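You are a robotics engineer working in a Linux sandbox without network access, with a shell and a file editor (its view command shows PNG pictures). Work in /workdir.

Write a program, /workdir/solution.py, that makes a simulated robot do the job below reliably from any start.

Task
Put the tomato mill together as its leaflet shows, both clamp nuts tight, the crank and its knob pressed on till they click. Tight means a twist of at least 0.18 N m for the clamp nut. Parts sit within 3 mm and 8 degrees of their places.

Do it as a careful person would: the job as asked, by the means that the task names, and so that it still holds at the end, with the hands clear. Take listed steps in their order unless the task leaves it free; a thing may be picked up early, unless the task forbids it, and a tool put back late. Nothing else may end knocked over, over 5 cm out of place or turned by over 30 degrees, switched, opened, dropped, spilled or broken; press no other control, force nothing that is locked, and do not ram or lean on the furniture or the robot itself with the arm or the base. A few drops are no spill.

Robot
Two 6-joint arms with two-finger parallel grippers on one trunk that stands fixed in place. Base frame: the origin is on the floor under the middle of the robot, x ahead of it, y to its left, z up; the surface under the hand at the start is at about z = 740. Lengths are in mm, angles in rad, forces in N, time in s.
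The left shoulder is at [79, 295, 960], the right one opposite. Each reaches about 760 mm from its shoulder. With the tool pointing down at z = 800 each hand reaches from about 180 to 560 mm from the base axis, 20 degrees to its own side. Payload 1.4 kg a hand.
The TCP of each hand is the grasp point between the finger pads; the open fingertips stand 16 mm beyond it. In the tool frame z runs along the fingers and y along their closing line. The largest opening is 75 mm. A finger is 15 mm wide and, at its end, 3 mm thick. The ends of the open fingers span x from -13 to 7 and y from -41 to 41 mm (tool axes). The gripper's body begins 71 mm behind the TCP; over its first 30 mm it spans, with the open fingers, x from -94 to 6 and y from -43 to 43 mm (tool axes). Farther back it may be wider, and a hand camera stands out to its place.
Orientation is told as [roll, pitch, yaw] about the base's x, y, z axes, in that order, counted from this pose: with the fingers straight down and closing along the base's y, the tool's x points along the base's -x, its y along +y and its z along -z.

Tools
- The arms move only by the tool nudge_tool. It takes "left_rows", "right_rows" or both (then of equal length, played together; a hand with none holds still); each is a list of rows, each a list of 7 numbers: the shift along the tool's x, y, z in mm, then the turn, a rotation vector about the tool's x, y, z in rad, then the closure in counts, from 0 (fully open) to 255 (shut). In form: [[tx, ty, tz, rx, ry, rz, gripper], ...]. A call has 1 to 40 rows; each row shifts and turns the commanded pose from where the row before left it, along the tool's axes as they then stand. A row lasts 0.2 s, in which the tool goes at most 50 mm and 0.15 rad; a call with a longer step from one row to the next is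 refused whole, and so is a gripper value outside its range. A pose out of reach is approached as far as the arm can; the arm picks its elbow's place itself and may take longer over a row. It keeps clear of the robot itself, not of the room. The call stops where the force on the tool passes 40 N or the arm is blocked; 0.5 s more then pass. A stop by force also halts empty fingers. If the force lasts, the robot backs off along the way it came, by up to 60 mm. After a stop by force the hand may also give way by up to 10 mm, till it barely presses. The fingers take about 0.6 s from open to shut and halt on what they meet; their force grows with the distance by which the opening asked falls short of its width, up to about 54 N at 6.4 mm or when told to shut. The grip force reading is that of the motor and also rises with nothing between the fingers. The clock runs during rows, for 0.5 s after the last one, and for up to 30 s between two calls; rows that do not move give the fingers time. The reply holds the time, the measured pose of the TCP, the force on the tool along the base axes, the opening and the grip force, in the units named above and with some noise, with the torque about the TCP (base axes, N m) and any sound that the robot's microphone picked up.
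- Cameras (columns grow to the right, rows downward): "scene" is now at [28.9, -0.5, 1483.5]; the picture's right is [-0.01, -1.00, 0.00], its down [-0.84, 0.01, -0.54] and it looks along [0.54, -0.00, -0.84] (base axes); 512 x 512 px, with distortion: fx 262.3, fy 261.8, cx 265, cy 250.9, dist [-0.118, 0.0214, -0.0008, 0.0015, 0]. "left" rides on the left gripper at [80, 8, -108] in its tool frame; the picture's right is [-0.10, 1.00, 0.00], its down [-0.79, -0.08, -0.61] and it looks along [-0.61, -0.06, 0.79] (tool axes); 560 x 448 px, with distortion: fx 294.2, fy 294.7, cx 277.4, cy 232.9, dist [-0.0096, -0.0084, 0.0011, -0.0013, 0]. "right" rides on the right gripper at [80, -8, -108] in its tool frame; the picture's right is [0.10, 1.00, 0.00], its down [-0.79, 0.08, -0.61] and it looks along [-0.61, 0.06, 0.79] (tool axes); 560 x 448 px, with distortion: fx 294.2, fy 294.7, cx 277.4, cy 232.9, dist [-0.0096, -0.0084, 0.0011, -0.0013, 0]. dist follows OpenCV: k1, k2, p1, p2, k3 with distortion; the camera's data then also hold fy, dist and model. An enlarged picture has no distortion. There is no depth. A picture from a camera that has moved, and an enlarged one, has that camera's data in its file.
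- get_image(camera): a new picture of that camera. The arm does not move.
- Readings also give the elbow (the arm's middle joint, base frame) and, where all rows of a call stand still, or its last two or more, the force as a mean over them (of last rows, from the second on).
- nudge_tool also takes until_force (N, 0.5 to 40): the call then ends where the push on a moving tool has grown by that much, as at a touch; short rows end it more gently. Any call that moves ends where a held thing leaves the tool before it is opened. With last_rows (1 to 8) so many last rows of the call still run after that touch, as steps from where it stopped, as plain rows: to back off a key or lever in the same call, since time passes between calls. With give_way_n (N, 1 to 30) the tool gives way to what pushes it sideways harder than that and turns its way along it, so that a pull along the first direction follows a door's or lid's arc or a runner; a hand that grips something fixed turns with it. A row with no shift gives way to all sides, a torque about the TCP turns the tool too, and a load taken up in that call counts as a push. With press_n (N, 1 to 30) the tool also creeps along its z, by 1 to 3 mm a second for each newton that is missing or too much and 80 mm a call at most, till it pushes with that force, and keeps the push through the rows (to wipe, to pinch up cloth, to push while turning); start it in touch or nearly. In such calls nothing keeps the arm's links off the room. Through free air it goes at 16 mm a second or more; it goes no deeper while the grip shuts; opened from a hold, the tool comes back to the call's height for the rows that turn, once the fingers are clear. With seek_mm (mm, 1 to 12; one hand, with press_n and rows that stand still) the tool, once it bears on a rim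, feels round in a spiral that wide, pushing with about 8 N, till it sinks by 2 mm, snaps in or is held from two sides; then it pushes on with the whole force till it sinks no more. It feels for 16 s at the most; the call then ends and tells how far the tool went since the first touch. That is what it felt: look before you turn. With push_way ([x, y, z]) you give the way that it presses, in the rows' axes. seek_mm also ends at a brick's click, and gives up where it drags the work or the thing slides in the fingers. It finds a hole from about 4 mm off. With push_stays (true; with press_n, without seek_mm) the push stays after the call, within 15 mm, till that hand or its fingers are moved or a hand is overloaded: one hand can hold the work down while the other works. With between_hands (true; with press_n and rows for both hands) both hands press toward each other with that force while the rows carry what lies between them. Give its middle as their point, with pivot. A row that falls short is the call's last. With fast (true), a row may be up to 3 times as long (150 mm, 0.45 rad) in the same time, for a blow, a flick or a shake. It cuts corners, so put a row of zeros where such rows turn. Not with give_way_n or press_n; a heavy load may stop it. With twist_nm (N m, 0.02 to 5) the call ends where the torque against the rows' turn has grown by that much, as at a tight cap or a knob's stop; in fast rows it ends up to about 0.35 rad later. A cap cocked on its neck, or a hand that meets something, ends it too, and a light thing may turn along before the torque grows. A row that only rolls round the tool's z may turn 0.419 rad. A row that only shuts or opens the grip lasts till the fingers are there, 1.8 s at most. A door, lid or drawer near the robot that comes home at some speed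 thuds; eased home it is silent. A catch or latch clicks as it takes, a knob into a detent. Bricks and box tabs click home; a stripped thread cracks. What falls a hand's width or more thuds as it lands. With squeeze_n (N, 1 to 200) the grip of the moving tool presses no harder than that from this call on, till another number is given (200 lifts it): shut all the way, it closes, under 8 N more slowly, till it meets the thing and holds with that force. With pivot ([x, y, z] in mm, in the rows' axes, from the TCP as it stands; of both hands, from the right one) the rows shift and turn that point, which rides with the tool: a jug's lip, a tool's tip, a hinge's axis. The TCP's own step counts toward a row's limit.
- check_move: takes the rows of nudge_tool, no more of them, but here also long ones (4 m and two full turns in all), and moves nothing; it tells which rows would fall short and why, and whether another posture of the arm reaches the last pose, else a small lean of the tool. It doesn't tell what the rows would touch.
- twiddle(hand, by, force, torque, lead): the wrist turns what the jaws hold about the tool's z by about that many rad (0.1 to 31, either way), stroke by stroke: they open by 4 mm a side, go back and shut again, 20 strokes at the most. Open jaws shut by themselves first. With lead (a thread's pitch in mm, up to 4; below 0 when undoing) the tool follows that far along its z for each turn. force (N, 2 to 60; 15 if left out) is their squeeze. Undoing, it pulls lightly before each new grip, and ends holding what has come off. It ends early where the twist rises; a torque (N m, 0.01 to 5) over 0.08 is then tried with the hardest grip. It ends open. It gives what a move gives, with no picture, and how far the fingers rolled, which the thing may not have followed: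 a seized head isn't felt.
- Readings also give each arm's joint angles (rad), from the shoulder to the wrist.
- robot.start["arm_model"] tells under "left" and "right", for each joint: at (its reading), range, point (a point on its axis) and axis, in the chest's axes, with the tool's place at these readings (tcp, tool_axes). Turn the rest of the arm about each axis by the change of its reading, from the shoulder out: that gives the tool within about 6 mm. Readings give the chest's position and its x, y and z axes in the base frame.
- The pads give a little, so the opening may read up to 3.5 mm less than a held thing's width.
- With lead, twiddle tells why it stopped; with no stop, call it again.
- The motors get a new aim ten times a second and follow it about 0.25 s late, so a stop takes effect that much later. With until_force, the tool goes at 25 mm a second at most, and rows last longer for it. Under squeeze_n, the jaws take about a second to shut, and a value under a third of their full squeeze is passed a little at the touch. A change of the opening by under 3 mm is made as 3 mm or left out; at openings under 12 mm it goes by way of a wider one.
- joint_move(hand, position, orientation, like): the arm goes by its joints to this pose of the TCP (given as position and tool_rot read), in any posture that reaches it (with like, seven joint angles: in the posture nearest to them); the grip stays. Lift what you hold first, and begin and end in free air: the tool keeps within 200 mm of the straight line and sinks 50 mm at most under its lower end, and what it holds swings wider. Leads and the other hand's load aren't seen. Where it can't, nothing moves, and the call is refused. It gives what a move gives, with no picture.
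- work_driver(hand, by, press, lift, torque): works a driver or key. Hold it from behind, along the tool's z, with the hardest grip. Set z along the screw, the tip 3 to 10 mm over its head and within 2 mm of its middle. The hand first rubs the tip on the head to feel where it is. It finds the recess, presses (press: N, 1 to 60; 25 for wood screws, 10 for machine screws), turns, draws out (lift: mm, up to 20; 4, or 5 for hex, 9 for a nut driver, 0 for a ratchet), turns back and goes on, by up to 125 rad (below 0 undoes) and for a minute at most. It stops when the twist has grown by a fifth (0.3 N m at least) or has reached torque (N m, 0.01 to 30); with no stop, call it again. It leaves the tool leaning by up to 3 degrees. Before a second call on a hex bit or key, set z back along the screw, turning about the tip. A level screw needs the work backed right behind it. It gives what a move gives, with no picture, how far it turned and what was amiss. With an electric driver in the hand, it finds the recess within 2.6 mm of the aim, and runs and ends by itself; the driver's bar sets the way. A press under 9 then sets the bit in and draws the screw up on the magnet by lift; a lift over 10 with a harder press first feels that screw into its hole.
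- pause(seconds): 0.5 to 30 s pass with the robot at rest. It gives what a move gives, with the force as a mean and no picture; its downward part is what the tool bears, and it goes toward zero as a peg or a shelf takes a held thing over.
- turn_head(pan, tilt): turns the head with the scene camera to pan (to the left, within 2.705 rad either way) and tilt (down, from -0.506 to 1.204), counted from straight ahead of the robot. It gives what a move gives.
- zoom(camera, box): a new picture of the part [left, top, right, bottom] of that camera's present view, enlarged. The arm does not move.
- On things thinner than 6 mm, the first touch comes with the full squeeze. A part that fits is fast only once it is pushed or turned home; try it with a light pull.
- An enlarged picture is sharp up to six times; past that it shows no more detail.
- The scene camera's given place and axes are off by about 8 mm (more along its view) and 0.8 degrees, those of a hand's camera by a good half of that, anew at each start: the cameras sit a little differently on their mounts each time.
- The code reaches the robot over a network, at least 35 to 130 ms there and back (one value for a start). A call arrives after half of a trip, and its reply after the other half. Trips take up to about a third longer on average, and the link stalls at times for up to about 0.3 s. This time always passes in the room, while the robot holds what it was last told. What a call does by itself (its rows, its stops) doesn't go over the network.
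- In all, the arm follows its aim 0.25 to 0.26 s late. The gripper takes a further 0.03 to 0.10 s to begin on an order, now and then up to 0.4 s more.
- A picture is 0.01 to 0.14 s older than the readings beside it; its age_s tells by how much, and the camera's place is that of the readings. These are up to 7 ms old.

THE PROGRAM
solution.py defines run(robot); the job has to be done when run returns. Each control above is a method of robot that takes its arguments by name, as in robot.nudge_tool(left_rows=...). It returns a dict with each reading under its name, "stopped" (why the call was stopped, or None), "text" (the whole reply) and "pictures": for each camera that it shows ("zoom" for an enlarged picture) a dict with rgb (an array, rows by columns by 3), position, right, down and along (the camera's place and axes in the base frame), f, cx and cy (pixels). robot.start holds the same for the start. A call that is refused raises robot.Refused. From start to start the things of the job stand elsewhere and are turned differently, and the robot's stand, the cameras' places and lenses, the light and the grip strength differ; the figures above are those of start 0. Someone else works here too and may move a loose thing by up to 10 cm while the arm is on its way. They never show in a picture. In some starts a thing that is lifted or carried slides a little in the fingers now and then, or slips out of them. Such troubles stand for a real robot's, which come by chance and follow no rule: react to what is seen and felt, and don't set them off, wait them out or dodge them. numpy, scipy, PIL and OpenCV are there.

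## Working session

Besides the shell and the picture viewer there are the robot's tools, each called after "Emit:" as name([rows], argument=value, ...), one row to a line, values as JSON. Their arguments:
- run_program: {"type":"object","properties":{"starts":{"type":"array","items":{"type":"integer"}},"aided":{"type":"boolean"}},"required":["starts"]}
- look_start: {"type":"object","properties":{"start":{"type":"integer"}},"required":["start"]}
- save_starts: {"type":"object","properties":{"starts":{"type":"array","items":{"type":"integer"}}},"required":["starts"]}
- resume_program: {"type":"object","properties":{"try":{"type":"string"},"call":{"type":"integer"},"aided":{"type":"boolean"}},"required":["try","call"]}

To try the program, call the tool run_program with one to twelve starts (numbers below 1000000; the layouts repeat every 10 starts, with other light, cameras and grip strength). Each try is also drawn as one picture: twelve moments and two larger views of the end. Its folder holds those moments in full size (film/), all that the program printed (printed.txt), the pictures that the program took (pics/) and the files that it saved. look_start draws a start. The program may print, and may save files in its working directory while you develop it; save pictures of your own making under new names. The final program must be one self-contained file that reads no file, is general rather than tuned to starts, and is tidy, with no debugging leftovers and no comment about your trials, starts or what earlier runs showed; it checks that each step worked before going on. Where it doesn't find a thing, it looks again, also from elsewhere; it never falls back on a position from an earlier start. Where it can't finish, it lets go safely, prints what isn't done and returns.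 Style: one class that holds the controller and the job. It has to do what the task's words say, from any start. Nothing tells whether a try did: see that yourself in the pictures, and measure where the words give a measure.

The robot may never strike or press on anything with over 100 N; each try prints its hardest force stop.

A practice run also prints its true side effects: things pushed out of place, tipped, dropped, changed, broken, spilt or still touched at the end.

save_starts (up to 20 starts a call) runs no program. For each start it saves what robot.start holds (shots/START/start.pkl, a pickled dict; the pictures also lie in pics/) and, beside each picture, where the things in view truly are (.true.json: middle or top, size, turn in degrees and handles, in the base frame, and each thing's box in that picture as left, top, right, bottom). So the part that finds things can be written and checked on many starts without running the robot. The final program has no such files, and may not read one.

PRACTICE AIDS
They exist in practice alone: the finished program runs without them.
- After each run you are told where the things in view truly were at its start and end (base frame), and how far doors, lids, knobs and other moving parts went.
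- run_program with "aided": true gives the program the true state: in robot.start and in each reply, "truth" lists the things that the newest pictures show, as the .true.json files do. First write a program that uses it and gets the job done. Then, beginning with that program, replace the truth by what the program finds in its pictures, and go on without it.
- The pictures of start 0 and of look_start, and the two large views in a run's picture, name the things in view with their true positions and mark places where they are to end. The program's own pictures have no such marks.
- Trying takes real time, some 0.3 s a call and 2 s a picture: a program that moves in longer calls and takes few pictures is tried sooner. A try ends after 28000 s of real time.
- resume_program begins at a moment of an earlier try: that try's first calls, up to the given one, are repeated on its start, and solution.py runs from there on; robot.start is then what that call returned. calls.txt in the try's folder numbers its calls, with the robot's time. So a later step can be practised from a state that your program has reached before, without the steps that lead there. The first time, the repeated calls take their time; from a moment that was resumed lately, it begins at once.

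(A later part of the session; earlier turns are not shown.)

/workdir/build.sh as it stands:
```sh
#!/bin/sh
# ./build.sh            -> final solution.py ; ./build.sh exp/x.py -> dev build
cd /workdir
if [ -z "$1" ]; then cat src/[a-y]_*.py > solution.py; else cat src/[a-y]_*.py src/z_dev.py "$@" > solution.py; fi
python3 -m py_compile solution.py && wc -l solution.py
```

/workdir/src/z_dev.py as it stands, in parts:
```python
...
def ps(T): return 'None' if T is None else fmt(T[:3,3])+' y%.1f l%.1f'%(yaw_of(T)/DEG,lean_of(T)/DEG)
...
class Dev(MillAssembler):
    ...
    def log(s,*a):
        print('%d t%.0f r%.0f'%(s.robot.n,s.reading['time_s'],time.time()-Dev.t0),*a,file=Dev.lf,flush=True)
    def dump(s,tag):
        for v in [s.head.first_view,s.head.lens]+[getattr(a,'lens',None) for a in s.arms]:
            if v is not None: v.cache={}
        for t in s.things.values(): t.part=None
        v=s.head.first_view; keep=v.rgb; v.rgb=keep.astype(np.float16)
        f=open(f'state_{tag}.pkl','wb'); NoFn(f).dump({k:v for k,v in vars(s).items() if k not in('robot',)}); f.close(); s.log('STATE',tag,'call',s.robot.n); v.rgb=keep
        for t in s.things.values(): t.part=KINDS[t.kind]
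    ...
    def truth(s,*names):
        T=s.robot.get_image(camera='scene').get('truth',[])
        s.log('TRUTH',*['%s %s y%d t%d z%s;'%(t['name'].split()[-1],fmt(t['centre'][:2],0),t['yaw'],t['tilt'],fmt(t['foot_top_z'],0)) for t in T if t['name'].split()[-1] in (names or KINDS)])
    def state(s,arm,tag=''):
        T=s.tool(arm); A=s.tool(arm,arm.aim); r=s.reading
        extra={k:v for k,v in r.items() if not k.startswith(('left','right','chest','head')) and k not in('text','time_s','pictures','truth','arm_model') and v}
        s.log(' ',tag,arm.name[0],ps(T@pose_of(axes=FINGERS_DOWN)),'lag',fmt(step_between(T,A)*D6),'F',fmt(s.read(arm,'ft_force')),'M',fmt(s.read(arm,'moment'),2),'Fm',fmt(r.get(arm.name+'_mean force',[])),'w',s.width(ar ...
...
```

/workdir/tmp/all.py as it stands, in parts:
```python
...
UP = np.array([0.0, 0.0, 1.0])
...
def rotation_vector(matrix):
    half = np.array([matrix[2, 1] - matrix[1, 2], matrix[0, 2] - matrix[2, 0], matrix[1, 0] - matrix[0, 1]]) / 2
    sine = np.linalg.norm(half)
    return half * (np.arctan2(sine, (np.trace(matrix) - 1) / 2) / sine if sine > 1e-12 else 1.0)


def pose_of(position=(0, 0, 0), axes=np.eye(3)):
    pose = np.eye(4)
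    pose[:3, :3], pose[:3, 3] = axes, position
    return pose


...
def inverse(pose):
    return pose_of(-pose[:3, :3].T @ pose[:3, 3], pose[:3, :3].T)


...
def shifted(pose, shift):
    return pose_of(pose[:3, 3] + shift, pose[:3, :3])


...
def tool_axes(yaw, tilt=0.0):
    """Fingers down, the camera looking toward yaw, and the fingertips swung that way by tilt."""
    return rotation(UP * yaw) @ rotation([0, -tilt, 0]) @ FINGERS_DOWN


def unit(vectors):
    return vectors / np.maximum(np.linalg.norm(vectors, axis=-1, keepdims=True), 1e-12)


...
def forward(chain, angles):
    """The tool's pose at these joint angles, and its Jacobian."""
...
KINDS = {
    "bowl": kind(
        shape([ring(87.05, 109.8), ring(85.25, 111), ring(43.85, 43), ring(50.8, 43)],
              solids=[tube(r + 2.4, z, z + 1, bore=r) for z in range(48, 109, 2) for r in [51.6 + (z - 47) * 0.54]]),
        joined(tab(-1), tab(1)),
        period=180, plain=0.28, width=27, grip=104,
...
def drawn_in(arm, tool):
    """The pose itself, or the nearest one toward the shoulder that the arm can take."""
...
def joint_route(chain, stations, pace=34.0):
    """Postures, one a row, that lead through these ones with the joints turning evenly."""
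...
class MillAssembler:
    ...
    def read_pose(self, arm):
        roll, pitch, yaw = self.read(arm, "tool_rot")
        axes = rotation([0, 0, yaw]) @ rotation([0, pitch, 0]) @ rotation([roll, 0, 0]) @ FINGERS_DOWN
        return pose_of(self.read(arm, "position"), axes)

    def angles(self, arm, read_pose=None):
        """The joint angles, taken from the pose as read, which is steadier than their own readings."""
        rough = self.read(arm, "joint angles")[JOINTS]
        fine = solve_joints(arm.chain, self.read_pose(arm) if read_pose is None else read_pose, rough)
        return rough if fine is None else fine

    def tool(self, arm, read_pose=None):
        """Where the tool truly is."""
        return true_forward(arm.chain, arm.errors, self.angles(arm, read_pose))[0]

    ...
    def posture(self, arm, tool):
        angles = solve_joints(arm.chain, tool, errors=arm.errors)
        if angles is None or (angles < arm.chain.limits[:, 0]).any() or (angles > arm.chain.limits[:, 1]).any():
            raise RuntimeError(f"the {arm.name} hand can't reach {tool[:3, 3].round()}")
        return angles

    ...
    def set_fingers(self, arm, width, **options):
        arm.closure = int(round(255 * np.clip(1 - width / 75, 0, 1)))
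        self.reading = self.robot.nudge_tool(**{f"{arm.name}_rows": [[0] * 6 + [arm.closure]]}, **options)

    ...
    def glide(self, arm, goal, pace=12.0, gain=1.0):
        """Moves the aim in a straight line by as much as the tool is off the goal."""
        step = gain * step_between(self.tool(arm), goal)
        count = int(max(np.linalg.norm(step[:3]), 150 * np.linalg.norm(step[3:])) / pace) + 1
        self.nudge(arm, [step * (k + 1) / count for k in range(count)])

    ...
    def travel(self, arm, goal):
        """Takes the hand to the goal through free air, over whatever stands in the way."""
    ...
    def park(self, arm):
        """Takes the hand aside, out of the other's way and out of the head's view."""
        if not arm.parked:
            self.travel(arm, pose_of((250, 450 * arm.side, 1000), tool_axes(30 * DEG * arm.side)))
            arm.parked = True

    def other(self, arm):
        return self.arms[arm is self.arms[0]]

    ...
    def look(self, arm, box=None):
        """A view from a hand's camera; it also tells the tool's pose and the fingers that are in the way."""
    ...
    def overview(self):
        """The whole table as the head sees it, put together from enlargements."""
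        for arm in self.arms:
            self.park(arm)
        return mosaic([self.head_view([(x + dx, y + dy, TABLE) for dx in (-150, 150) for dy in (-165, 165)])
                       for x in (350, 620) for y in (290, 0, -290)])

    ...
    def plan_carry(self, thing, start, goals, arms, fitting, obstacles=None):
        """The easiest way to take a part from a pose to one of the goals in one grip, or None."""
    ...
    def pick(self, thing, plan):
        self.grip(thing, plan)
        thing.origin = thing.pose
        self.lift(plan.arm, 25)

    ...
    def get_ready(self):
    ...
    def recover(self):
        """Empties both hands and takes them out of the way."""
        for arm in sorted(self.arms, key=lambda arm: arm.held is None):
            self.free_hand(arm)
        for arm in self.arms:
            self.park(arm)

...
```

```bash
cd /workdir && ls runs | tail -12; ls runs/027_start43 runs/027_start43/film; tools/t 027 | cut -c1-900; cat tools/dv.py; cat tools/fake.py; cat tools/fits.py
```

```text
025_start33
026_start33
027_start40
027_start41
027_start42
027_start43
027_start44
027_start45
027_start46
027_start47
027_start48
027_start49
runs/027_start43:
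calls.txt
film
film.png
fits.pkl
log.txt
pics
printed.txt
rec.pkl
solution.py
state_bar.pkl
state_bush.pkl
state_crank.pkl
state_disc.pkl
state_end.pkl
state_knob.pkl
state_nut1.pkl
state_nut2.pkl
state_paddle.pkl
state_rec444.pkl

runs/027_start43/film:
00_0s.png
01_43s.png
02_77s.png
03_151s.png
04_191s.png
05_265s.png
06_316s.png
07_373s.png
08_422s.png
09_545s.png
10_644s.png
11_657s.png
027_start40 | 42 nutL | 56 bushR | 72 discL !!81 SLIP!! | 92 PULL | 106 discL 0 ok | 132 paddleR -2 ok | 166 barR -0 ok | 202 bushR 32 s3- 18 s1+ -0 ok | 256 nutL 5 ok | 286 nutR 6 ok | 317 crankL !!327 SLIP!! !!338 there is no way to bring the crank within reach.!! !!345 there is no way to bring the crank within reach.!! !!352 there is no way to bring the crank within reach.!! !!359 there is no way to bring the crank within reach.!! !!366 there is no way to bring the crank within reach.!! END t519 r1284
027_start41 | 42 discR | 59 knobL | 75 bushR | 101 PULL | 115 discR 0 ok | 145 paddleR 0 ok | 179 barR 16 s1+ -1 ok | 219 bushL 23 s1+ 2 s1- ok | 262 nutL | 277 nutR 11 s1+ 5 ok | 311 nutL | 327 nutL 6 ok | 357 crankL 1 snap ok | 399 knobR 0 snap ok END t628 r1165
027_start42 | 42 nutR | 60 bushL | 83 PULL | 94 PULL | 106 discR !!110 the disc isn't where it was.!! | 121 discR 0 ok | 150 paddleR !!159 SLIP!! | 170 paddleR -1 ok | 203 barR -1 ok | 245 bushR 19 s1+ 8 s1+ 2 s1- ok | 282 nutR 6 ok | 316 nutL 13 s1+ 6 ok | 347 crankL | 365 crankL !!377 the crank doesn't sit in the fingers as it should.!! | 394 PULL !!397 the bowl isn't where it was.!! | 408 PULL !!411 the bowl isn't where it was.!! | 422 PULL !!425 the bowl isn't where it was.!! | 436 PULL !!439 the bowl isn't where it was.!! | 450 PULL !!453 the bowl isn't where it was.!! END t722 r1337
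027_start43 | 42 discL | 57 bushR | 76 nutR | 101 PULL | 114 discL -0 ok | 142 paddleR 19 s1+ -2 ok | 182 barR -1 ok | 219 bushR 20 s1+ 8 s1+ 2 s1- ok | 259 nutR 11 s1+ 5 ok | 293 nutL 13 s3+ 7 ok | 332 crankL | 350 crankL 14 s3- 2 snap ok | 408 knobL 0 snap ok END t657 r1220
027_start44 | 42 nutR | 60 bushL | 83 PULL | 94 discR 0 ok | 122 paddleR -0 ok | 154 barR -1 ok | 190 bushL 36 s3- 36 s3+ 12 s3+ 4 s3- 12 s3- 20 s1+ 1 ok | 291 nutL 11 s1+ 6 ok | 324 nutR 6 ok | 356 crankL 1 snap ok | 398 knobL 20 s3- 1 snap ok END t651 r1290
027_start45 | 42 nutL | 67 PULL | 81 discR -1 ok | 109 paddleR -1 ok | 142 barR -2 ok | 175 bushL 32 s1+ 7 s2+ -0 ok | 214 nutR !!218 the nut isn't where it was.!! | 229 nutR 11 s3+ 5 ok | 265 nutL 12 s1+ 6 ok | 300 crankL 1 snap ok | 336 knobL 0 snap ok END t579 r1083
027_start46 | 42 knobL | 60 bushR | 85 PULL | 96 discR -0 ok | 125 paddleR -0 ok | 152 barR 16 s3- 16 s3- 16 s3- 16 s3- 16 s3- 0 ok | 265 bushL 15 s1+ 8 s2+ 2 s1- ok | 309 nutL 7 ok | 343 nutL | 359 nutR 7 ok | 386 crankL | 405 crankL 2 snap ok | 442 knobR 22 s3+ 2 snap ok END t705 r1358
027_start47 | 42 discR | 67 PULL | 81 discR -0 ok | 111 paddleR 0 ok | 143 barR 16 s1+ -1 ok | 183 bushL 1 ok | 219 nutL | 235 nutR 11 s3- 11 s3- 11 s3+ 5 ok | 304 nutL | 323 nutL 6 ok | 354 crankL 1 snap ok | 393 knobL 2 snap ok END t612 r1163
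027_start48 | 42 nutL | 57 bushL | 72 nutR | 98 PULL | 108 discR 0 ok | 136 paddleR -0 ok | 171 barR -0 ok | 210 bushL 20 s1+ 4 s3- 8 s2+ 3 s3- 8 s3+ 20 s1+ 9 s1+ 3 s3- 8 s3- 8 s3- !!316 the bush won't go down to its seat.!! | 333 bushL 19 s1+ 4 s3- 3 s3- 8 s1+ 3 s3- 19 s1+ 3 s3- 8 s3- 8 s3- 8 s3- !!453 the bush won't go down to its seat.!! | 470 bushL 3 s1- ok | 506 nutL 5 ok | 541 nutR 6 ok | 575 crankL 14 s3+ 2 snap ok | 621 knobR 1 snap ok END t982 r2103
027_start49 | 42 discR | 64 PULL | 75 discR -1 ok | 106 paddleR -1 ok | 137 barR !!145 SLIP!! | 156 barR 8 s1+ -1 ok | 198 bushL 8 s2+ 2 s1- ok | 238 nutL | 253 nutR 11 s3- 4 ok | 298 nutL | 317 nutL 11 s1+ 5 ok | 349 crankL !!363 the crank doesn't sit in the fingers as it should.!! | 380 PULL !!383 the bowl isn't where it was.!! | 394 PULL !!397 the bowl isn't where it was.!! | 408 PULL !!411 the bowl isn't where it was.!! | 422 PULL !!425 the bowl isn't where it was.!! | 436 PULL !!439 the bowl isn't where it was.!! END t728 r1319
import glob, pickle, sys, json, time
import numpy as np, cv2
from PIL import Image
np.set_printoptions(precision=2, suppress=True, linewidth=200)
_s=''.join(open(_f).read() for _f in sorted(glob.glob('/workdir/src/[a-y]_*.py'))); open('/workdir/tmp/all.py','w').write(_s); exec(compile(_s,'/workdir/tmp/all.py','exec'))
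def draw(view,items,size=480,margin=25,box=None):
    P=[project(view,outline(f,p,view.pose[:3,3],c[0] if c else ())[0]) for f,p,*c in items]
    if box is None:
        A=np.vstack(P); H,W=view.clear.shape; A=A[(A>0).all(1)&(A<[W,H]).all(1)]
        if not len(A): A=np.array([[0,0],[W,H]])
        lo,hi=A.min(0)-margin,A.max(0)+margin
    else: lo,hi=np.array(box[:2],float),np.array(box[2:],float)
    k=size/(hi-lo).max(); o=(lo+hi)/2-size/2/k
    im=cv2.warpAffine(np.clip(view.rgb,0,255).astype(np.uint8),np.array([[k,0,-o[0]*k],[0,k,-o[1]*k]]),(size,size),flags=cv2.INTER_CUBIC)
    for p,col in zip(P,[(0,255,0),(0,120,255),(255,255,0),(255,0,255),(0,255,255)]*5):
        for u in (p-o)*k:
            if np.abs(u).max()<1e4: cv2.circle(im,(int(u[0]*16),int(u[1]*16)),10,col,-1,cv2.LINE_AA,4)
    return im
def label(im,t):
    cv2.putText(im,t,(3,13),0,.42,(0,0,0),3); cv2.putText(im,t,(3,13),0,.42,(255,255,0),1); return im
def save(ims,cols,f='/workdir/tmp/a.png'):
    ims=list(ims)
    while len(ims)%cols: ims.append(ims[0]*0)
    Image.fromarray(np.vstack([np.hstack(ims[i:i+cols]) for i in range(0,len(ims),cols)])).save(f)
def records(run):
    out=[]
    with open(f'/workdir/runs/{run}/rec.pkl','rb') as f:
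        while True:
            try: out.append(pickle.load(f))
            except (EOFError,pickle.UnpicklingError): break
    return out
def dec(rep):
    return dict(rep,pictures={k:dict(v,rgb=cv2.imdecode(v['rgb'],1)) for k,v in rep['pictures'].items()})
def pic(rep): return list(dec(rep)['pictures'].values())[0]
def truth_poses(T):
    out=[]
    for t in T:
        n=t['name'].split()[-1]
        if n not in KINDS: continue
        a=t['yaw']*DEG; d=np.array([np.cos(a),np.sin(a),0]); c=np.array([*t['centre'][:2],t['foot_top_z'][0]])
        if n=='crank': c=c-28.3*d
        if n=='bowl': c=c+51*d; a+=np.pi/2
        out.append((n,upright(c,a)))
    return out
# offline smoke test: ideal robot for planning only
import sys; sys.path.insert(0,'tools')
from dv import *
def planner(s):
    st=pickle.load(open(f'/workdir/shots/{s}/start.pkl','rb')); m=MillAssembler(SimpleNamespace(start=st))
    T=truth_poses(json.load(open(f'/workdir/shots/{s}/pics/000_scene.true.json'))['things'])
    if s%10==9 and len(T)<9: T.append(('nut',upright((624,254,740))))
    for n,p in T: next(t for t in m.things.values() if t.kind==n and t.pose is None).pose=p
    b=np.zeros((570,900),np.uint8); b[35:,int(m.things['bar'].pose[1,3]-40+470):]=1; b[230:,int(m.bowl.pose[1,3]+280+470):]=0
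    m.head.bare=cv2.distanceTransform(b,cv2.DIST_L2,3)
    m.blocks=np.c_[apply(m.things['bar'].pose, [(-50, 0, 0), (50, 0, 0)])[:, :2], [(21, TABLE + BAR_REST)] * 2]
    return m
def desc(t,p): return '%s %s t%d (%d,%d)>(%d,%d) c%d'%(t.name,p.arm.name[0],round(180-lean_of(p.pick)/DEG),*t.pose[:2,3],*p.goal[:2,3],p.cost)
if __name__=='__main__':
  for s in map(int,sys.argv[1:]):
    m=planner(s); t0=time.time(); o=[]
    def pick(t,p): o.append(desc(t,p)); t.pose=p.goal; return False
    def pull():
        a,g,t=m.plan_pull(); o.append('PULL %s t%d %d/%d'%(a.name[0],round(180-lean_of(g)/DEG),len(t),len(m.bowl_track())-1)); m.place_bowl(t[-1])
    m.pick=pick; m.put_down=m.survey=lambda *a:None; m.pull_bowl=pull; m.bring_bowl(); o.append('|')
    for t in list(m.things.values())[1:]:
        g,a=m.seats(t); p=m.plan_carry(t,t.pose,g,a,True)
        if not p:
            try: pick(t,m.plan_detour(t,g,a,np.zeros((0,4)))); p=m.plan_carry(t,t.pose,g,a,True)
            except RuntimeError as e: o.append('FAIL '+t.name); continue
        o.append('%s:%s%d c%d'%(t.name,p.arm.name[0],round(180-lean_of(p.pick)/DEG),p.cost)); t.pose=p.goal
    print(s,'%.0fs'%(time.time()-t0),'; '.join(o))
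# tools/fits.py run [first last] [size] : overlays of logged fits
import sys; sys.path.insert(0,'/workdir/tools')
from dv import *
def fits(run):
    out=[]
    with open(f'/workdir/runs/{run}/fits.pkl','rb') as f:
        while True:
            try: out.append(pickle.load(f))
            except (EOFError,pickle.UnpicklingError): break
    return out
def overlay(rgb,P,size,crop=True,margin=30):
    H,W=rgb.shape[:2]
    A=np.vstack(P) if P else np.zeros((0,2)); A=A[(A>0).all(1)&(A<[W,H]).all(1)]
    if not len(A) or not crop: lo,hi=np.zeros(2),np.array([W,H],float)
    else: lo,hi=np.maximum(A.min(0)-margin,0),np.minimum(A.max(0)+margin,[W,H])
    k=size/(hi-lo).max(); o=(lo+hi)/2-size/2/k
    im=cv2.warpAffine(rgb,np.array([[k,0,-o[0]*k],[0,k,-o[1]*k]]),(size,size),flags=cv2.INTER_CUBIC if k>1 else cv2.INTER_LINEAR)
    for p,col in zip(P,[(0,255,0),(0,120,255),(255,255,0),(255,0,255),(0,255,255)]*5):
        for u in (p-o)*k:
            if np.abs(u).max()<1e4: cv2.circle(im,(int(u[0]*16),int(u[1]*16)),10,col,-1,cv2.LINE_AA,4)
    return im
if __name__=='__main__':
    run=sys.argv[1]; R=records(run); F=fits(run); opt=dict(a.split('=') for a in sys.argv[2:] if '=' in a); sel=[a for a in sys.argv[2:] if '=' not in a]
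    calls=[]
    for a in sel:
        if '-' in a: lo,hi=map(int,a.split('-')); calls+=[c for c in range(lo,min(hi+1,len(R))) if R[c][2]['pictures']]
        else: calls.append(int(a))
    if not sel: calls=sorted({f['call'] for f in F})
    size=int(opt.get('s',330)); ims=[]
    for c in calls:
        fs=[f for f in F if f['call']==c]
        ims.append(label(overlay(pic(R[c][2])['rgb'],[f['px'] for f in fs] if opt.get('o','1')=='1' else [],size,opt.get('crop','1')=='1'),f"{c} "+' '.join('%s %.2f'%(f['name'],f['share']) for f in fs)))
    save(ims,min(len(ims),int(opt.get('c',4))))
```

View /workdir/runs/027_start43/film.png

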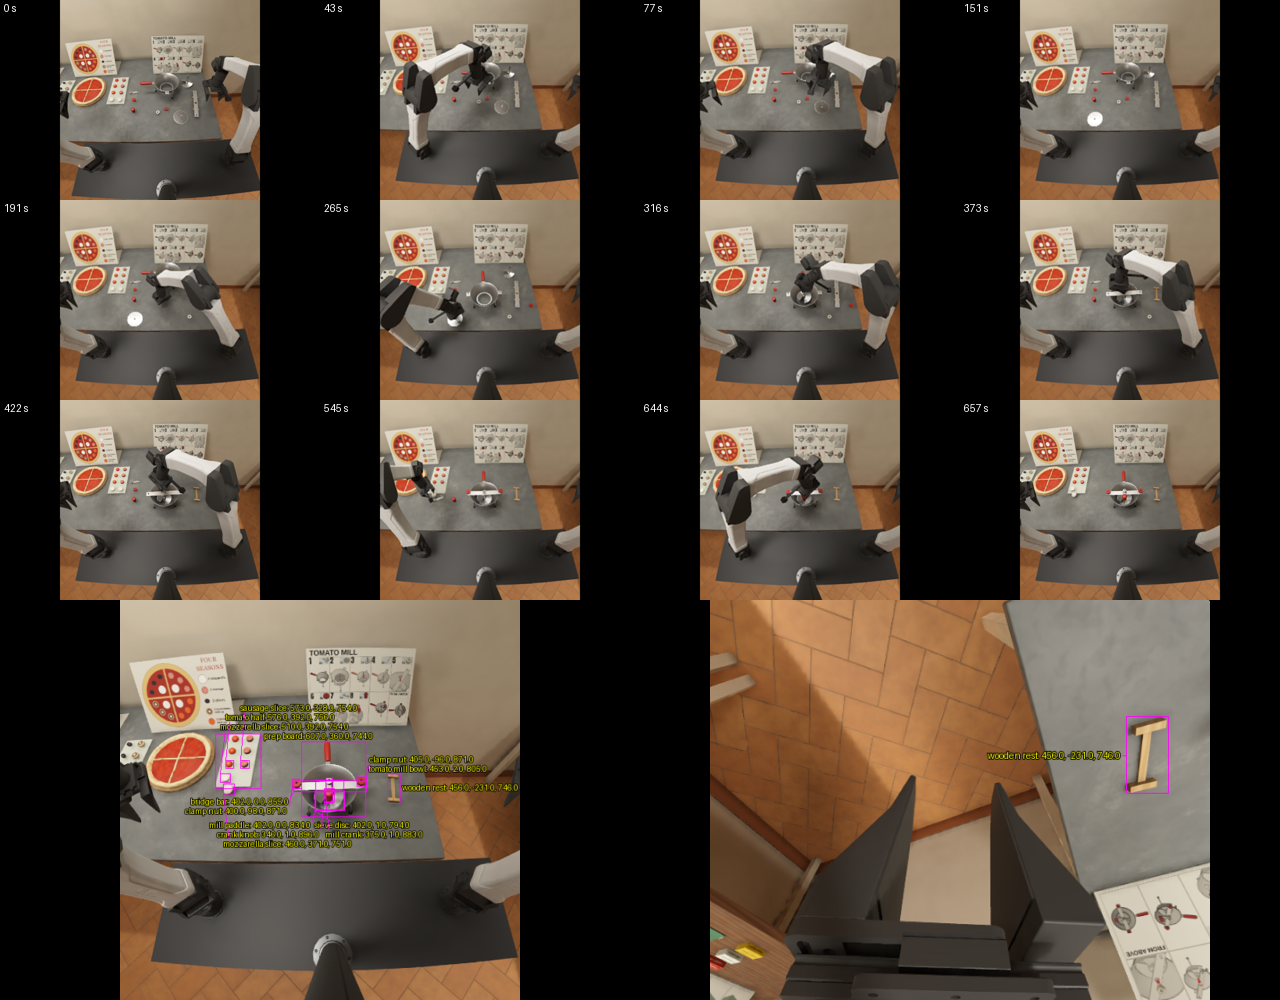

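```bash
cd /workdir && W=170 tools/l 027_start43 332 360 | grep -v "fit \|learn" | cut -c1-190 | head -40; python3 tools/fits.py 027_start43 332-356 s=420 c=3 crop=0
```

```text
332 t516 TRUTH bowl [453 2] y-179 t0 z[740 870]; nut [405 -96] y-81 t0 z[864 879]; nut [400 98] y-120 t0 z[864 879];
332 t516 STATE nut2 call 332
332 t516 PICK crank left [574.9 249.3 740.0] y-80.3 l0.0 tool [573.2 249.3 763.8] y-0.3 l20.0 goal [420.0 360.0 740.0] y-80.3 l0.0 cost 8.1
333 t518 grip l [402.6 94.2 919.4] y-146.5 l0.4 lag [0.6 -1.0 4.8] F [-0.5 -0.5 -0.9] Fm [-0.5 0.1 -0.4] w 41.3 
334 t524 mv24 l [571.1 247.9 827.7] y-0.8 l19.9 lag [2.1 1.4 -3.4] F [-2.0 0.2 0.7] Fm [] w 41.3 
336 t526 mv4 l [576.5 249.0 790.9] y-0.0 l20.5 lag [1.0 3.0 -2.6] F [-4.2 0.7 1.2] Fm [] w 41.3 
337 t527 mv4 l [576.3 250.8 766.0] y0.2 l20.0 lag [0.2 2.9 -3.3] F [4.1 -0.9 -0.1] Fm [] w 41.3 
338 t528 mv1 l [575.9 250.8 765.3] y0.2 l20.0 lag [-0.2 2.9 -4.6] F [1.5 0.2 2.4] Fm [] w 41.3 
339 t529 mv1 l [575.8 250.7 764.9] y0.2 l20.0 lag [-0.5 2.9 -5.6] F [0.2 -0.7 2.9] Fm [] w 41.3 
340 t530 mv1 l [575.5 249.4 764.7] y0.2 l20.2 lag [-0.4 4.2 -6.4] F [-1.9 0.3 4.0] Fm [] w 41.3 
341 t531 mv1 l [575.8 251.4 765.1] y0.5 l20.1 lag [-0.7 3.4 -7.7] F [-2.6 0.2 1.7] Fm [] w 41.6 
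342 t532 grip l [577.2 250.6 765.3] y0.5 l20.4 lag [-2.1 4.2 -7.9] F [-1.2 0.6 0.0] Fm [-2.7 0.1 1.2] w 18.5 
343 t533 mv4 l [569.8 251.8 771.7] y0.5 l18.6 lag [5.2 2.9 10.7] F [4.3 -0.6 -1.1] Fm [] w 18.5 
344 t536 mv9 l [417.5 359.6 783.1] y0.4 l19.7 lag [2.5 0.5 4.1] F [0.9 0.1 0.0] Fm [] w 18.5 
345 t536 hold change [0.00 0.00 0.00 0.00 0.00 0.00]
346 t537 mv2 l [421.1 360.4 773.0] y-0.3 l20.9 lag [0.8 0.2 -2.7] F [0.1 0.3 0.2] Fm [] w 18.5 
347 t538 mv4 l [420.3 360.5 765.1] y-0.2 l20.4 lag [0.5 -0.3 -5.5] F [-3.8 -0.6 4.1] Fm [] w 18.5 
348 t539 mv1 l [420.4 359.4 765.6] y-0.3 l20.5 lag [-0.1 1.1 -0.4] F [0.9 -0.1 -0.2] Fm [] w 18.5 
349 t540 grip l [420.4 359.4 765.5] y-0.4 l20.5 lag [-0.1 1.1 -0.3] F [-0.2 0.0 -0.3] Fm [-0.0 -0.1 0.4] w 34.6 
350 t542 mv3 l [417.9 360.6 798.8] y-0.1 l19.9 lag [2.3 1.0 1.5] F [-2.9 -1.9 -0.5] Fm [] w 34.6 
350 t542 PICK crank left [420.4 360.4 740.0] y-80.6 l0.0 tool [419.4 359.6 763.6] y39.4 l15.0 goal [404.7 -0.5 870.6] y-178.1 l0.0 cost 8.9
351 t543 grip l [418.1 361.0 799.6] y0.0 l20.0 lag [2.1 0.7 0.7] F [0.1 0.2 0.2] Fm [0.3 0.1 -0.1] w 42.7 
352 t545 mv8 l [419.0 359.1 824.6] y39.3 l15.1 lag [0.4 0.5 -0.4] F [-0.4 0.1 -0.2] Fm [] w 42.7 
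354 t547 mv4 l [420.7 358.9 792.9] y53.3 l15.2 lag [-1.8 0.5 -3.1] F [0.1 -0.3 1.3] Fm [] w 42.7 
355 t549 mv4 l [416.1 358.4 765.6] y53.5 l14.9 lag [0.6 0.8 -3.6] F [-0.3 0.0 1.1] Fm [] w 42.7 
356 t550 mv1 l [416.4 358.8 764.6] y53.5 l14.9 lag [2.5 0.8 -4.3] F [-1.7 0.5 2.4] Fm [] w 42.7 
357 t550 mv1 l [417.5 358.7 761.8] y53.2 l14.7 lag [3.3 0.9 -2.4] F [-1.8 -0.5 0.8] Fm [] w 42.7 
358 t551 mv1 l [421.0 359.5 761.2] y53.5 l15.3 lag [0.7 0.1 -0.2] F [0.1 -0.4 -1.5] Fm [] w 42.7 
359 t552 mv1 l [418.4 359.5 760.9] y53.5 l14.9 lag [1.1 -0.5 2.3] F [0.1 -0.3 -1.3] Fm [] w 42.7 
360 t553 grip l [418.8 359.0 761.0] y53.2 l14.9 lag [0.7 -0.0 2.2] F [0.9 0.0 -0.2] Fm [-0.3 0.0 0.2] w 18.5 
```

View /workdir/tmp/a.png

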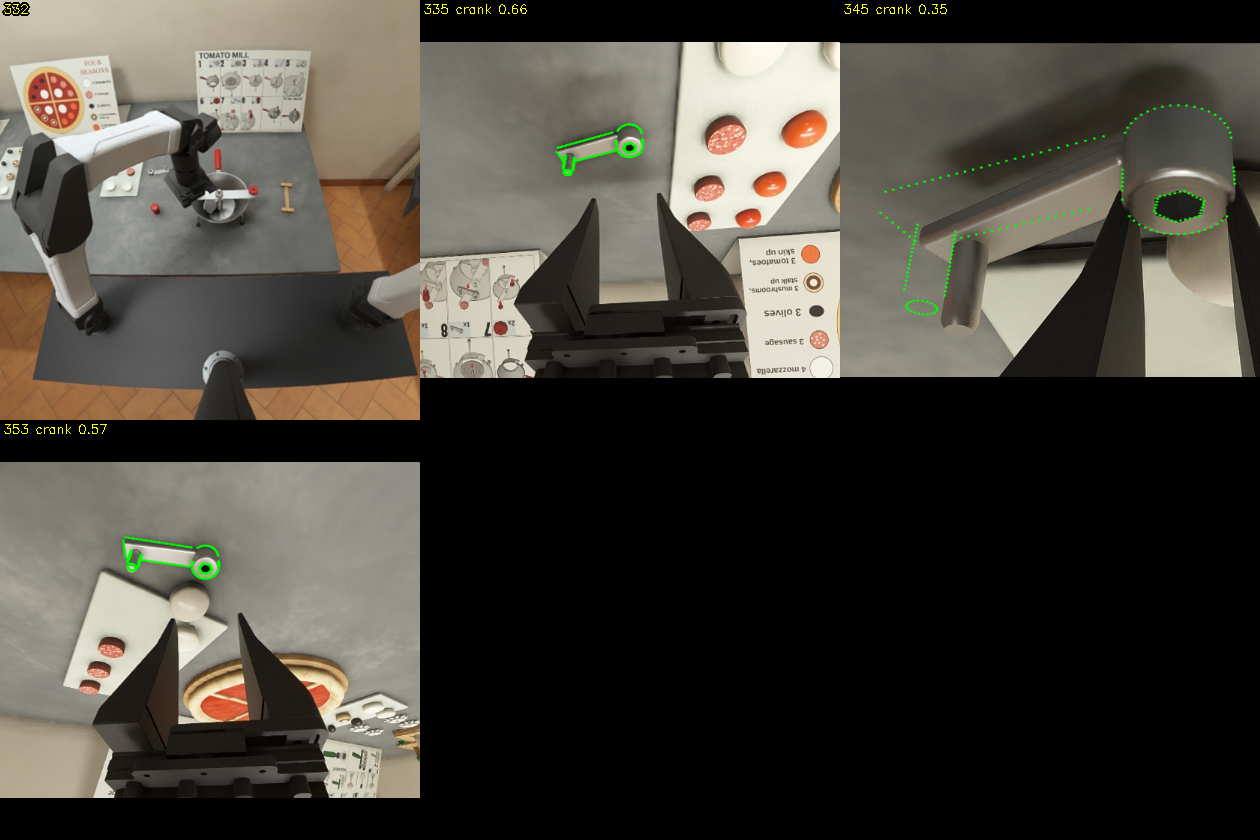

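```bash
cd /workdir
cat > exp/drop.py <<'E'
def true_things(m):
    return [t for t in m.robot.get_image(camera='scene').get('truth',[]) if t['name'].split()[-1] in KINDS]
def run(robot):
    import traceback
    m=Dev(robot); rng=np.random.default_rng(int(abs(robot.start['left_position'][0])*10))
    m.get_ready()
    for n in ('knob','bush','nut 1','nut 2','crank','paddle','bar','disc'):
        t=m.things[n]
        try:
            p=m.plan_carry(t,t.pose,[t.pose],m.arms,False); m.pick(t,p); a=p.arm
            T=m.tool(a); to=unit(np.r_[(360,120*a.side)-T[:2,3],0])*rng.uniform(30,90)
            goal=drawn_in(a,shifted(T,to+UP*rng.uniform(20,130)))
            m.glide(a,shifted(goal,-to),25)
            r=joint_route(a.chain,[m.angles(a,a.aim),m.posture(a,goal)])
            aims=[a.aim]+[forward(a.chain,q)[0] for q in r]
            rows=[np.r_[s[:3,3],rotation_vector(s[:3,:3])].tolist()+[255] for s in (inverse(x)@y for x,y in zip(aims,aims[1:]))]
            a.closure=int(255*(1-(t.part.width+8)/75))
            for row in rows[-2:]: row[6]=a.closure
            m.reading=m.robot.nudge_tool(**{a.name+'_rows':rows}); a.aim=m.read_pose(a) if m.reading['stopped'] else aims[-1]
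            m.state(a,'DROP '+n); m.log('DROPPED',n,ps(m.tool(a)@t.hold))
            t.hold=a.held=t.pose=None; m.park(a); m.truth(t.kind)
        except Exception: m.log(traceback.format_exc()); m.recover()
    m.recover(); m.truth(); m.dump('dropped'); m.log('OVERVIEW'); m.overview()
    for t in true_things(m):
        if t['tilt']>8:
            try:
                c=np.array(t['centre'],float); a=m.arms[int(c[1]<0)]; m.park(m.other(a)); d=c-a.chain.points[0]
                m.set_fingers(a,50)
                m.travel(a,drawn_in(a,pose_of((c[0],c[1],830),tool_axes(np.arctan2(d[1],d[0]),0)))); m.look(a); m.log('LOOKED',t)
            except Exception: m.log(traceback.format_exc())
E
./build.sh exp/drop.py
```

```text
1839 solution.py
```

Emit:
run_program(starts=[50,51,52,53,54], aided=true)

```text
start 50: the program ran to its end; ended at 261 s after 158 calls; force stops 0; side effects: none; picture: runs/028_start50/film.png
truly, at the start (base frame, mm): tomato mill bowl middle [571.0, 99.0, 805.0], turned -87.0 degrees; sieve disc middle [446.0, -146.0, 751.0], turned 96.0 degrees; mill paddle middle [654.0, -129.0, 789.0], turned 101.0 degrees; bridge bar middle [514.0, -254.0, 754.0], turned 5.0 degrees; bearing bush middle [421.0, -44.0, 748.0], turned 143.0 degrees; clamp nut middle [367.0, 111.0, 747.0], turned -132.0 degrees; clamp nut middle [289.0, 160.0, 747.0], turned -60.0 degrees; mill crank middle [288.0, 251.0, 753.0], turned -73.0 degrees; crank knob middle [387.0, 245.0, 760.0], turned -6.0 degrees; wooden rest middle [514.0, -254.0, 746.0], turned 5.0 degrees; mozzarella slice middle [457.0, 378.0, 754.0], turned -90.0 degrees; sausage slice middle [523.0, 378.0, 754.0], turned -53.0 degrees; mozzarella slice middle [460.0,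 442.0, 754.0], turned 90.0 degrees
truly, at the end (base frame, mm): tomato mill bowl middle [571.0, 99.0, 805.0], turned -87.0 degrees; sieve disc middle [444.0, -145.0, 751.0], turned 96.0 degrees; mill paddle middle [621.0, -114.0, 789.0], turned 110.0 degrees; bridge bar middle [509.0, -254.0, 754.0], turned 5.0 degrees; bearing bush middle [409.0, -227.0, 748.0], turned -155.0 degrees; clamp nut middle [352.0, 120.0, 747.0], turned -132.0 degrees; clamp nut middle [312.0, 143.0, 747.0], turned -60.0 degrees; mill crank middle [322.0, 240.0, 753.0], turned -61.0 degrees; crank knob middle [378.0, 216.0, 760.0], turned -6.0 degrees; wooden rest middle [514.0, -254.0, 746.0], turned 5.0 degrees; mozzarella slice middle [460.0, 442.0, 754.0], turned 90.0 degrees; mozzarella slice middle [457.0, 378.0, 754.0], turned -90.0 degrees; tomato half middle [526.0, 442.0, 756.0], turned 127.0 degrees; sausage slice middle [523.0, 378.0, 754.0], turned -53.0 degrees; prep board middle [557.0, 410.0, 744.0], turned -90.0 degrees; tomato half middle [592.0, 442.0, 756.0], turned 164.0 degrees

start 51: the program ran to its end; ended at 259 s after 154 calls; force stops 0; side effects: none; picture: runs/028_start51/film.png
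truly, at the start (base frame, mm): tomato mill bowl middle [565.0, -22.0, 805.0], turned -88.0 degrees; sieve disc middle [353.0, -139.0, 751.0], turned 116.0 degrees; mill paddle middle [538.0, -247.0, 789.0], turned 84.0 degrees; bridge bar middle [568.0, -345.0, 754.0], turned 7.0 degrees; bearing bush middle [405.0, -15.0, 748.0], turned -21.0 degrees; clamp nut middle [656.0, 172.0, 747.0], turned 141.0 degrees; clamp nut middle [446.0, 154.0, 747.0], turned -166.0 degrees; mill crank middle [354.0, 222.0, 753.0], turned 169.0 degrees; crank knob middle [360.0, 104.0, 760.0], turned 58.0 degrees; mozzarella slice middle [460.0, 342.0, 754.0], turned 90.0 degrees; mozzarella slice middle [457.0, 278.0, 754.0], turned -90.0 degrees; tomato half middle [526.0, 342.0, 756.0], turned 127.0 degrees; pizza base middle [557.0, 565.0, 761.0], turned -90.0 degrees; sausage slice middle [523.0, 278.0, 754.0], turned -53.0 degrees; round board middle [557.0, 565.0, 746.0], turned 90.0 degrees; prep board middle [557.0, 310.0, 744.0], turned -90.0 degrees
truly, at the end (base frame, mm): tomato mill bowl middle [565.0, -22.0, 805.0], turned -88.0 degrees; sieve disc middle [350.0, -140.0, 751.0], turned 116.0 degrees; mill paddle middle [515.0, -246.0, 789.0], turned 86.0 degrees; bridge bar middle [579.0, -346.0, 754.0], turned 16.0 degrees; bearing bush middle [404.0, -17.0, 748.0], turned -21.0 degrees; clamp nut middle [647.0, 173.0, 747.0], turned 142.0 degrees; clamp nut middle [440.0, 153.0, 747.0], turned -172.0 degrees; mill crank middle [352.0, 221.0, 753.0], turned 168.0 degrees; crank knob middle [295.0, 144.0, 760.0], turned 57.0 degrees; mozzarella slice middle [460.0, 342.0, 754.0], turned 90.0 degrees; mozzarella slice middle [457.0, 278.0, 754.0], turned -90.0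 degrees; tomato half middle [526.0, 342.0, 756.0], turned 127.0 degrees; pizza base middle [557.0, 565.0, 761.0], turned -90.0 degrees; sausage slice middle [523.0, 278.0, 754.0], turned -53.0 degrees; wooden rest middle [568.0, -345.0, 746.0], turned 7.0 degrees; round board middle [557.0, 565.0, 746.0], turned 90.0 degrees

start 52: the program ran to its end; ended at 279 s after 167 calls; force stops 0; side effects: none; picture: runs/028_start52/film.png
truly, at the start (base frame, mm): tomato mill bowl middle [588.0, -84.0, 805.0], turned -86.0 degrees; sieve disc middle [398.0, -288.0, 751.0], turned 98.0 degrees; mill paddle middle [599.0, -290.0, 789.0], turned -1.0 degrees; bridge bar middle [541.0, -385.0, 754.0], turned -1.0 degrees; bearing bush middle [378.0, -44.0, 748.0], turned 45.0 degrees; clamp nut middle [309.0, -75.0, 747.0], turned 28.0 degrees; clamp nut middle [475.0, 127.0, 747.0], turned 161.0 degrees; mill crank middle [618.0, 132.0, 753.0], turned -30.0 degrees; crank knob middle [374.0, 198.0, 760.0], turned 27.0 degrees; mozzarella slice middle [460.0, 292.0, 754.0], turned 90.0 degrees; mozzarella slice middle [457.0, 228.0, 754.0], turned -90.0 degrees; tomato half middle [526.0, 292.0, 756.0], turned 127.0 degrees; sausage slice middle [523.0, 228.0, 754.0], turned -53.0 degrees; prep board middle [557.0, 260.0, 744.0], turned -90.0 degrees; tomato half middle [592.0, 292.0, 756.0], turned 164.0 degrees; sausage slice middle [589.0, 228.0, 754.0], turned -16.0 degrees
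truly, at the end (base frame, mm): tomato mill bowl middle [588.0, -84.0, 805.0], turned -86.0 degrees; sieve disc middle [397.0, -286.0, 751.0], turned 98.0 degrees; mill paddle middle [600.0, -289.0, 789.0], turned 0.0 degrees; bridge bar middle [533.0, -366.0, 742.0], turned 0.0 degrees; bearing bush middle [399.0, 222.0, 751.0], turned 131.0 degrees; clamp nut middle [305.0, -76.0, 747.0], turned 29.0 degrees; clamp nut middle [449.0, 126.0, 747.0], turned 160.0 degrees; mill crank middle [618.0, 135.0, 753.0], turned -21.0 degrees; crank knob middle [372.0, 198.0, 760.0], turned 27.0 degrees; mozzarella slice middle [457.0, 228.0, 754.0], turned -90.0 degrees; mozzarella slice middle [460.0, 292.0, 754.0], turned 90.0 degrees; sausage slice middle [523.0, 228.0, 754.0], turned -53.0 degrees; tomato half middle [526.0, 292.0, 756.0], turned 127.0 degrees; prep board middle [557.0, 260.0, 744.0], turned -90.0 degrees; sausage slice middle [589.0, 228.0, 754.0], turned -16.0 degrees; sausage slice middle [655.0, 228.0, 754.0], turned 21.0 degrees

start 53: the program ran to its end; ended at 268 s after 167 calls; force stops 0; side effects: none; picture: runs/028_start53/film.png
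truly, at the start (base frame, mm): tomato mill bowl middle [582.0, 24.0, 805.0], turned -90.0 degrees; sieve disc middle [356.0, -114.0, 751.0], turned -100.0 degrees; mill paddle middle [651.0, -195.0, 789.0], turned 110.0 degrees; bridge bar middle [456.0, -231.0, 754.0], turned -6.0 degrees; bearing bush middle [392.0, 41.0, 748.0], turned 104.0 degrees; clamp nut middle [420.0, -17.0, 747.0], turned 80.0 degrees; clamp nut middle [503.0, 220.0, 747.0], turned -34.0 degrees; mill crank middle [579.0, 225.0, 753.0], turned -80.0 degrees; crank knob middle [410.0, 213.0, 760.0], turned 64.0 degrees; wooden rest middle [456.0, -231.0, 746.0], turned -6.0 degrees; mozzarella slice middle [507.0, 328.0, 754.0], turned -90.0 degrees; mozzarella slice middle [510.0, 392.0, 754.0], turned 90.0 degrees
truly, at the end (base frame, mm): tomato mill bowl middle [582.0, 24.0, 805.0], turned -90.0 degrees; sieve disc middle [355.0, -114.0, 751.0], turned -100.0 degrees; mill paddle middle [638.0, -192.0, 789.0], turned 102.0 degrees; bridge bar middle [461.0, -201.0, 742.0], turned -2.0 degrees; bearing bush middle [392.0, 42.0, 748.0], turned 104.0 degrees; clamp nut middle [404.0, 8.0, 747.0], turned 80.0 degrees; clamp nut middle [500.0, 219.0, 747.0], turned -32.0 degrees; mill crank middle [559.0, 223.0, 753.0], turned -77.0 degrees; crank knob middle [411.0, 209.0, 760.0], turned 64.0 degrees; mozzarella slice middle [510.0, 392.0, 754.0], turned 90.0 degrees; wooden rest middle [455.0, -244.0, 746.0], turned 6.0 degrees; mozzarella slice middle [507.0, 328.0, 754.0], turned -90.0 degrees; tomato half middle [576.0, 392.0, 756.0], turned 127.0 degrees; sausage slice middle [573.0, 328.0, 754.0], turned -53.0 degrees

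start 54: the program ran to its end; ended at 276 s after 167 calls; force stops 0; side effects: none; picture: runs/028_start54/film.png
truly, at the start (base frame, mm): tomato mill bowl middle [513.0, 34.0, 805.0], turned -88.0 degrees; sieve disc middle [336.0, -206.0, 751.0], turned 138.0 degrees; mill paddle middle [559.0, -204.0, 789.0], turned 93.0 degrees; bridge bar middle [625.0, -310.0, 754.0], turned 11.0 degrees; bearing bush middle [362.0, 132.0, 748.0], turned 27.0 degrees; clamp nut middle [261.0, 101.0, 747.0], turned 179.0 degrees; clamp nut middle [329.0, -12.0, 747.0], turned 25.0 degrees; mill crank middle [530.0, 234.0, 753.0], turned 95.0 degrees; crank knob middle [425.0, 242.0, 760.0], turned 149.0 degrees; wooden rest middle [625.0, -310.0, 746.0], turned 11.0 degrees; mozzarella slice middle [457.0, 328.0, 754.0], turned -90.0 degrees; mozzarella slice middle [460.0, 392.0, 754.0], turned 90.0 degrees; tomato half middle [526.0, 392.0, 756.0], turned 127.0 degrees; prep board middle [557.0, 360.0, 744.0], turned -90.0 degrees
truly, at the end (base frame, mm): tomato mill bowl middle [513.0, 34.0, 805.0], turned -88.0 degrees; sieve disc middle [335.0, -205.0, 751.0], turned 138.0 degrees; mill paddle middle [562.0, -206.0, 789.0], turned 107.0 degrees; bridge bar middle [607.0, -299.0, 754.0], turned 20.0 degrees; bearing bush middle [359.0, 108.0, 748.0], turned 27.0 degrees; clamp nut middle [260.0, 101.0, 747.0], turned 179.0 degrees; clamp nut middle [330.0, -12.0, 747.0], turned 25.0 degrees; mill crank middle [531.0, 232.0, 753.0], turned 95.0 degrees; crank knob middle [425.0, 240.0, 760.0], turned 149.0 degrees; mozzarella slice middle [460.0, 392.0, 754.0], turned 90.0 degrees; mozzarella slice middle [457.0, 328.0, 754.0], turned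 -90.0 degrees; tomato half middle [526.0, 392.0, 756.0], turned 127.0 degrees; sausage slice middle [523.0, 328.0, 754.0], turned -53.0 degrees; prep board middle [557.0, 360.0, 744.0], turned -90.0 degrees; pizza base middle [557.0, 615.0, 761.0], turned -90.0 degrees; tomato half middle [592.0, 392.0, 756.0], turned 164.0 degrees
```

```bash
cd /workdir && for s in 50 51 52 53 54; do echo == $s; grep -A3 DROPPED runs/028_start$s/log.txt | grep "DROPPED\|TRUTH" | awk '{ $1="";$2="";$3=""; print}' | paste - - | sed 's/  */ /g; s/DROPPED//; s/TRUTH//' | cut -c1-130 | grep -v "nut\|disc"; grep -c Traceback runs/028_start$s/log.txt; done; grep -h "left the tool" runs/027_start4*/log.txt | cut -c1-330
```

```text
== 50
  knob [371.9 173.3 819.9] y-0.2 l0.2	  knob [378 216] y-6 t0 z[740 780];
  bush [413.5 -9.4 816.0] y0.2 l0.8	  bush [409 -227] y-155 t180 z[740 757];
  crank [318.6 204.8 829.2] y-73.3 l0.4	  crank [322 240] y-61 t0 z[740 767];
  paddle [589.5 -122.7 776.4] y101.6 l3.1	  paddle [621 -114] y110 t0 z[740 837];
  bar [486.0 -220.3 800.7] y5.7 l0.9	  bar [509 -254] y5 t0 z[752 757];
0
== 51
  bush [381.6 -64.7 831.1] y-0.1 l0.9	  bush [404 -17] y-21 t0 z[740 757];
  crank [365.0 148.3 861.9] y168.5 l0.2	  crank [352 221] y168 t0 z[740 767];
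  paddle [467.1 -204.1 833.6] y84.3 l1.5	  paddle [515 -246] y86 t0 z[740 837];
  bar [532.9 -318.9 884.4] y6.9 l1.4	  bar [579 -346] y16 t0 z[752 757];
1
== 52
  knob [364.4 144.0 877.8] y0.1 l0.3	  knob [372 198] y27 t0 z[740 780];
  bush [358.6 -117.6 878.6] y-0.1 l0.5	  bush [399 222] y131 t90 z[735 768];
  crank [551.8 152.6 868.8] y-30.2 l1.8	  crank [618 135] y-21 t0 z[740 767];
  bar [508.2 -320.8 863.4] y0.0 l0.2	  bar [533 -366] y0 t0 z[740 745];
1
== 53
  knob [382.4 156.7 837.3] y-0.2 l0.2	  knob [411 209] y64 t0 z[740 780];
  bush [383.0 -11.2 849.8] y0.0 l0.6	  bush [392 42] y104 t0 z[740 757];
  crank [526.5 218.6 799.6] y-81.2 l2.8	  crank [559 223] y-77 t0 z[740 767];
  paddle [562.6 -182.5 822.8] y109.3 l1.8	  paddle [638 -192] y102 t0 z[740 837];
1
== 54
  knob [399.1 182.9 850.2] y-0.0 l0.1	  knob [425 240] y149 t0 z[740 780];
  bush [341.7 51.6 822.9] y-0.1 l0.3	  bush [359 108] y27 t0 z[740 757];
  paddle [483.5 -180.1 817.8] y93.6 l2.0	  paddle [562 -206] y107 t0 z[740 837];
  bar [568.0 -277.7 849.5] y10.9 l2.5	  bar [607 -299] y20 t0 z[752 757];
1
81 t196 r462   mv29 l [341.5 379.6 801.6] y29.6 l35.2 lag [0.0 0.0 0.0 0.0 0.0 0.0] F [-1.0 -0.9 2.2] M [-0.03 0.07 -0.05] Fm [] w 0.0 {'stopped': 'stopped in row 27 (left hand): the held thing left the tool; the commanded pose is now the measured one', 'heard': 'thud', 'stopped in row 27 (left hand)': 'the held thing left the t
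81 t196 r462 TROUBLE Trouble: the left hand was stopped in row 27 (left hand): the held thing left the tool; the commanded pose is now the measured one.
327 t512 r953   mv22 l [308.5 260.4 904.2] y35.7 l9.5 lag [0.0 0.0 0.0 0.0 0.0 0.0] F [-1.3 -0.1 -1.8] M [0.00 0.02 -0.02] Fm [] w 0.0 {'stopped': 'stopped in row 6 (left hand): the held thing left the tool; the commanded pose is now the measured one', 'heard': 'thud', 'stopped in row 6 (left hand)': 'the held thing left the too
327 t512 r953 TROUBLE Trouble: the left hand was stopped in row 6 (left hand): the held thing left the tool; the commanded pose is now the measured one.
159 t314 r672   mv19 r [579.1 -287.4 964.5] y10.2 l27.9 lag [0.0 0.0 0.0 0.0 0.0 0.0] F [0.1 -0.9 -0.8] M [0.00 -0.02 0.01] Fm [] w 0.0 {'stopped': 'stopped in row 5 (right hand): the held thing left the tool; the commanded pose is now the measured one', 'stopped in row 5 (right hand)': 'the held thing left the tool; the command
159 t314 r672 TROUBLE Trouble: the right hand was stopped in row 5 (right hand): the held thing left the tool; the commanded pose is now the measured one.
145 t273 r591   mv18 r [496.1 -261.6 865.6] y15.1 l14.4 lag [0.0 0.0 0.0 0.0 0.0 0.0] F [1.0 0.4 -0.1] M [-0.02 -0.02 -0.03] Fm [] w 0.0 {'stopped': 'stopped in row 5 (right hand): the held thing left the tool; the commanded pose is now the measured one', 'stopped in row 5 (right hand)': 'the held thing left the tool; the comman
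145 t273 r591 TROUBLE Trouble: the right hand was stopped in row 5 (right hand): the held thing left the tool; the commanded pose is now the measured one.
```

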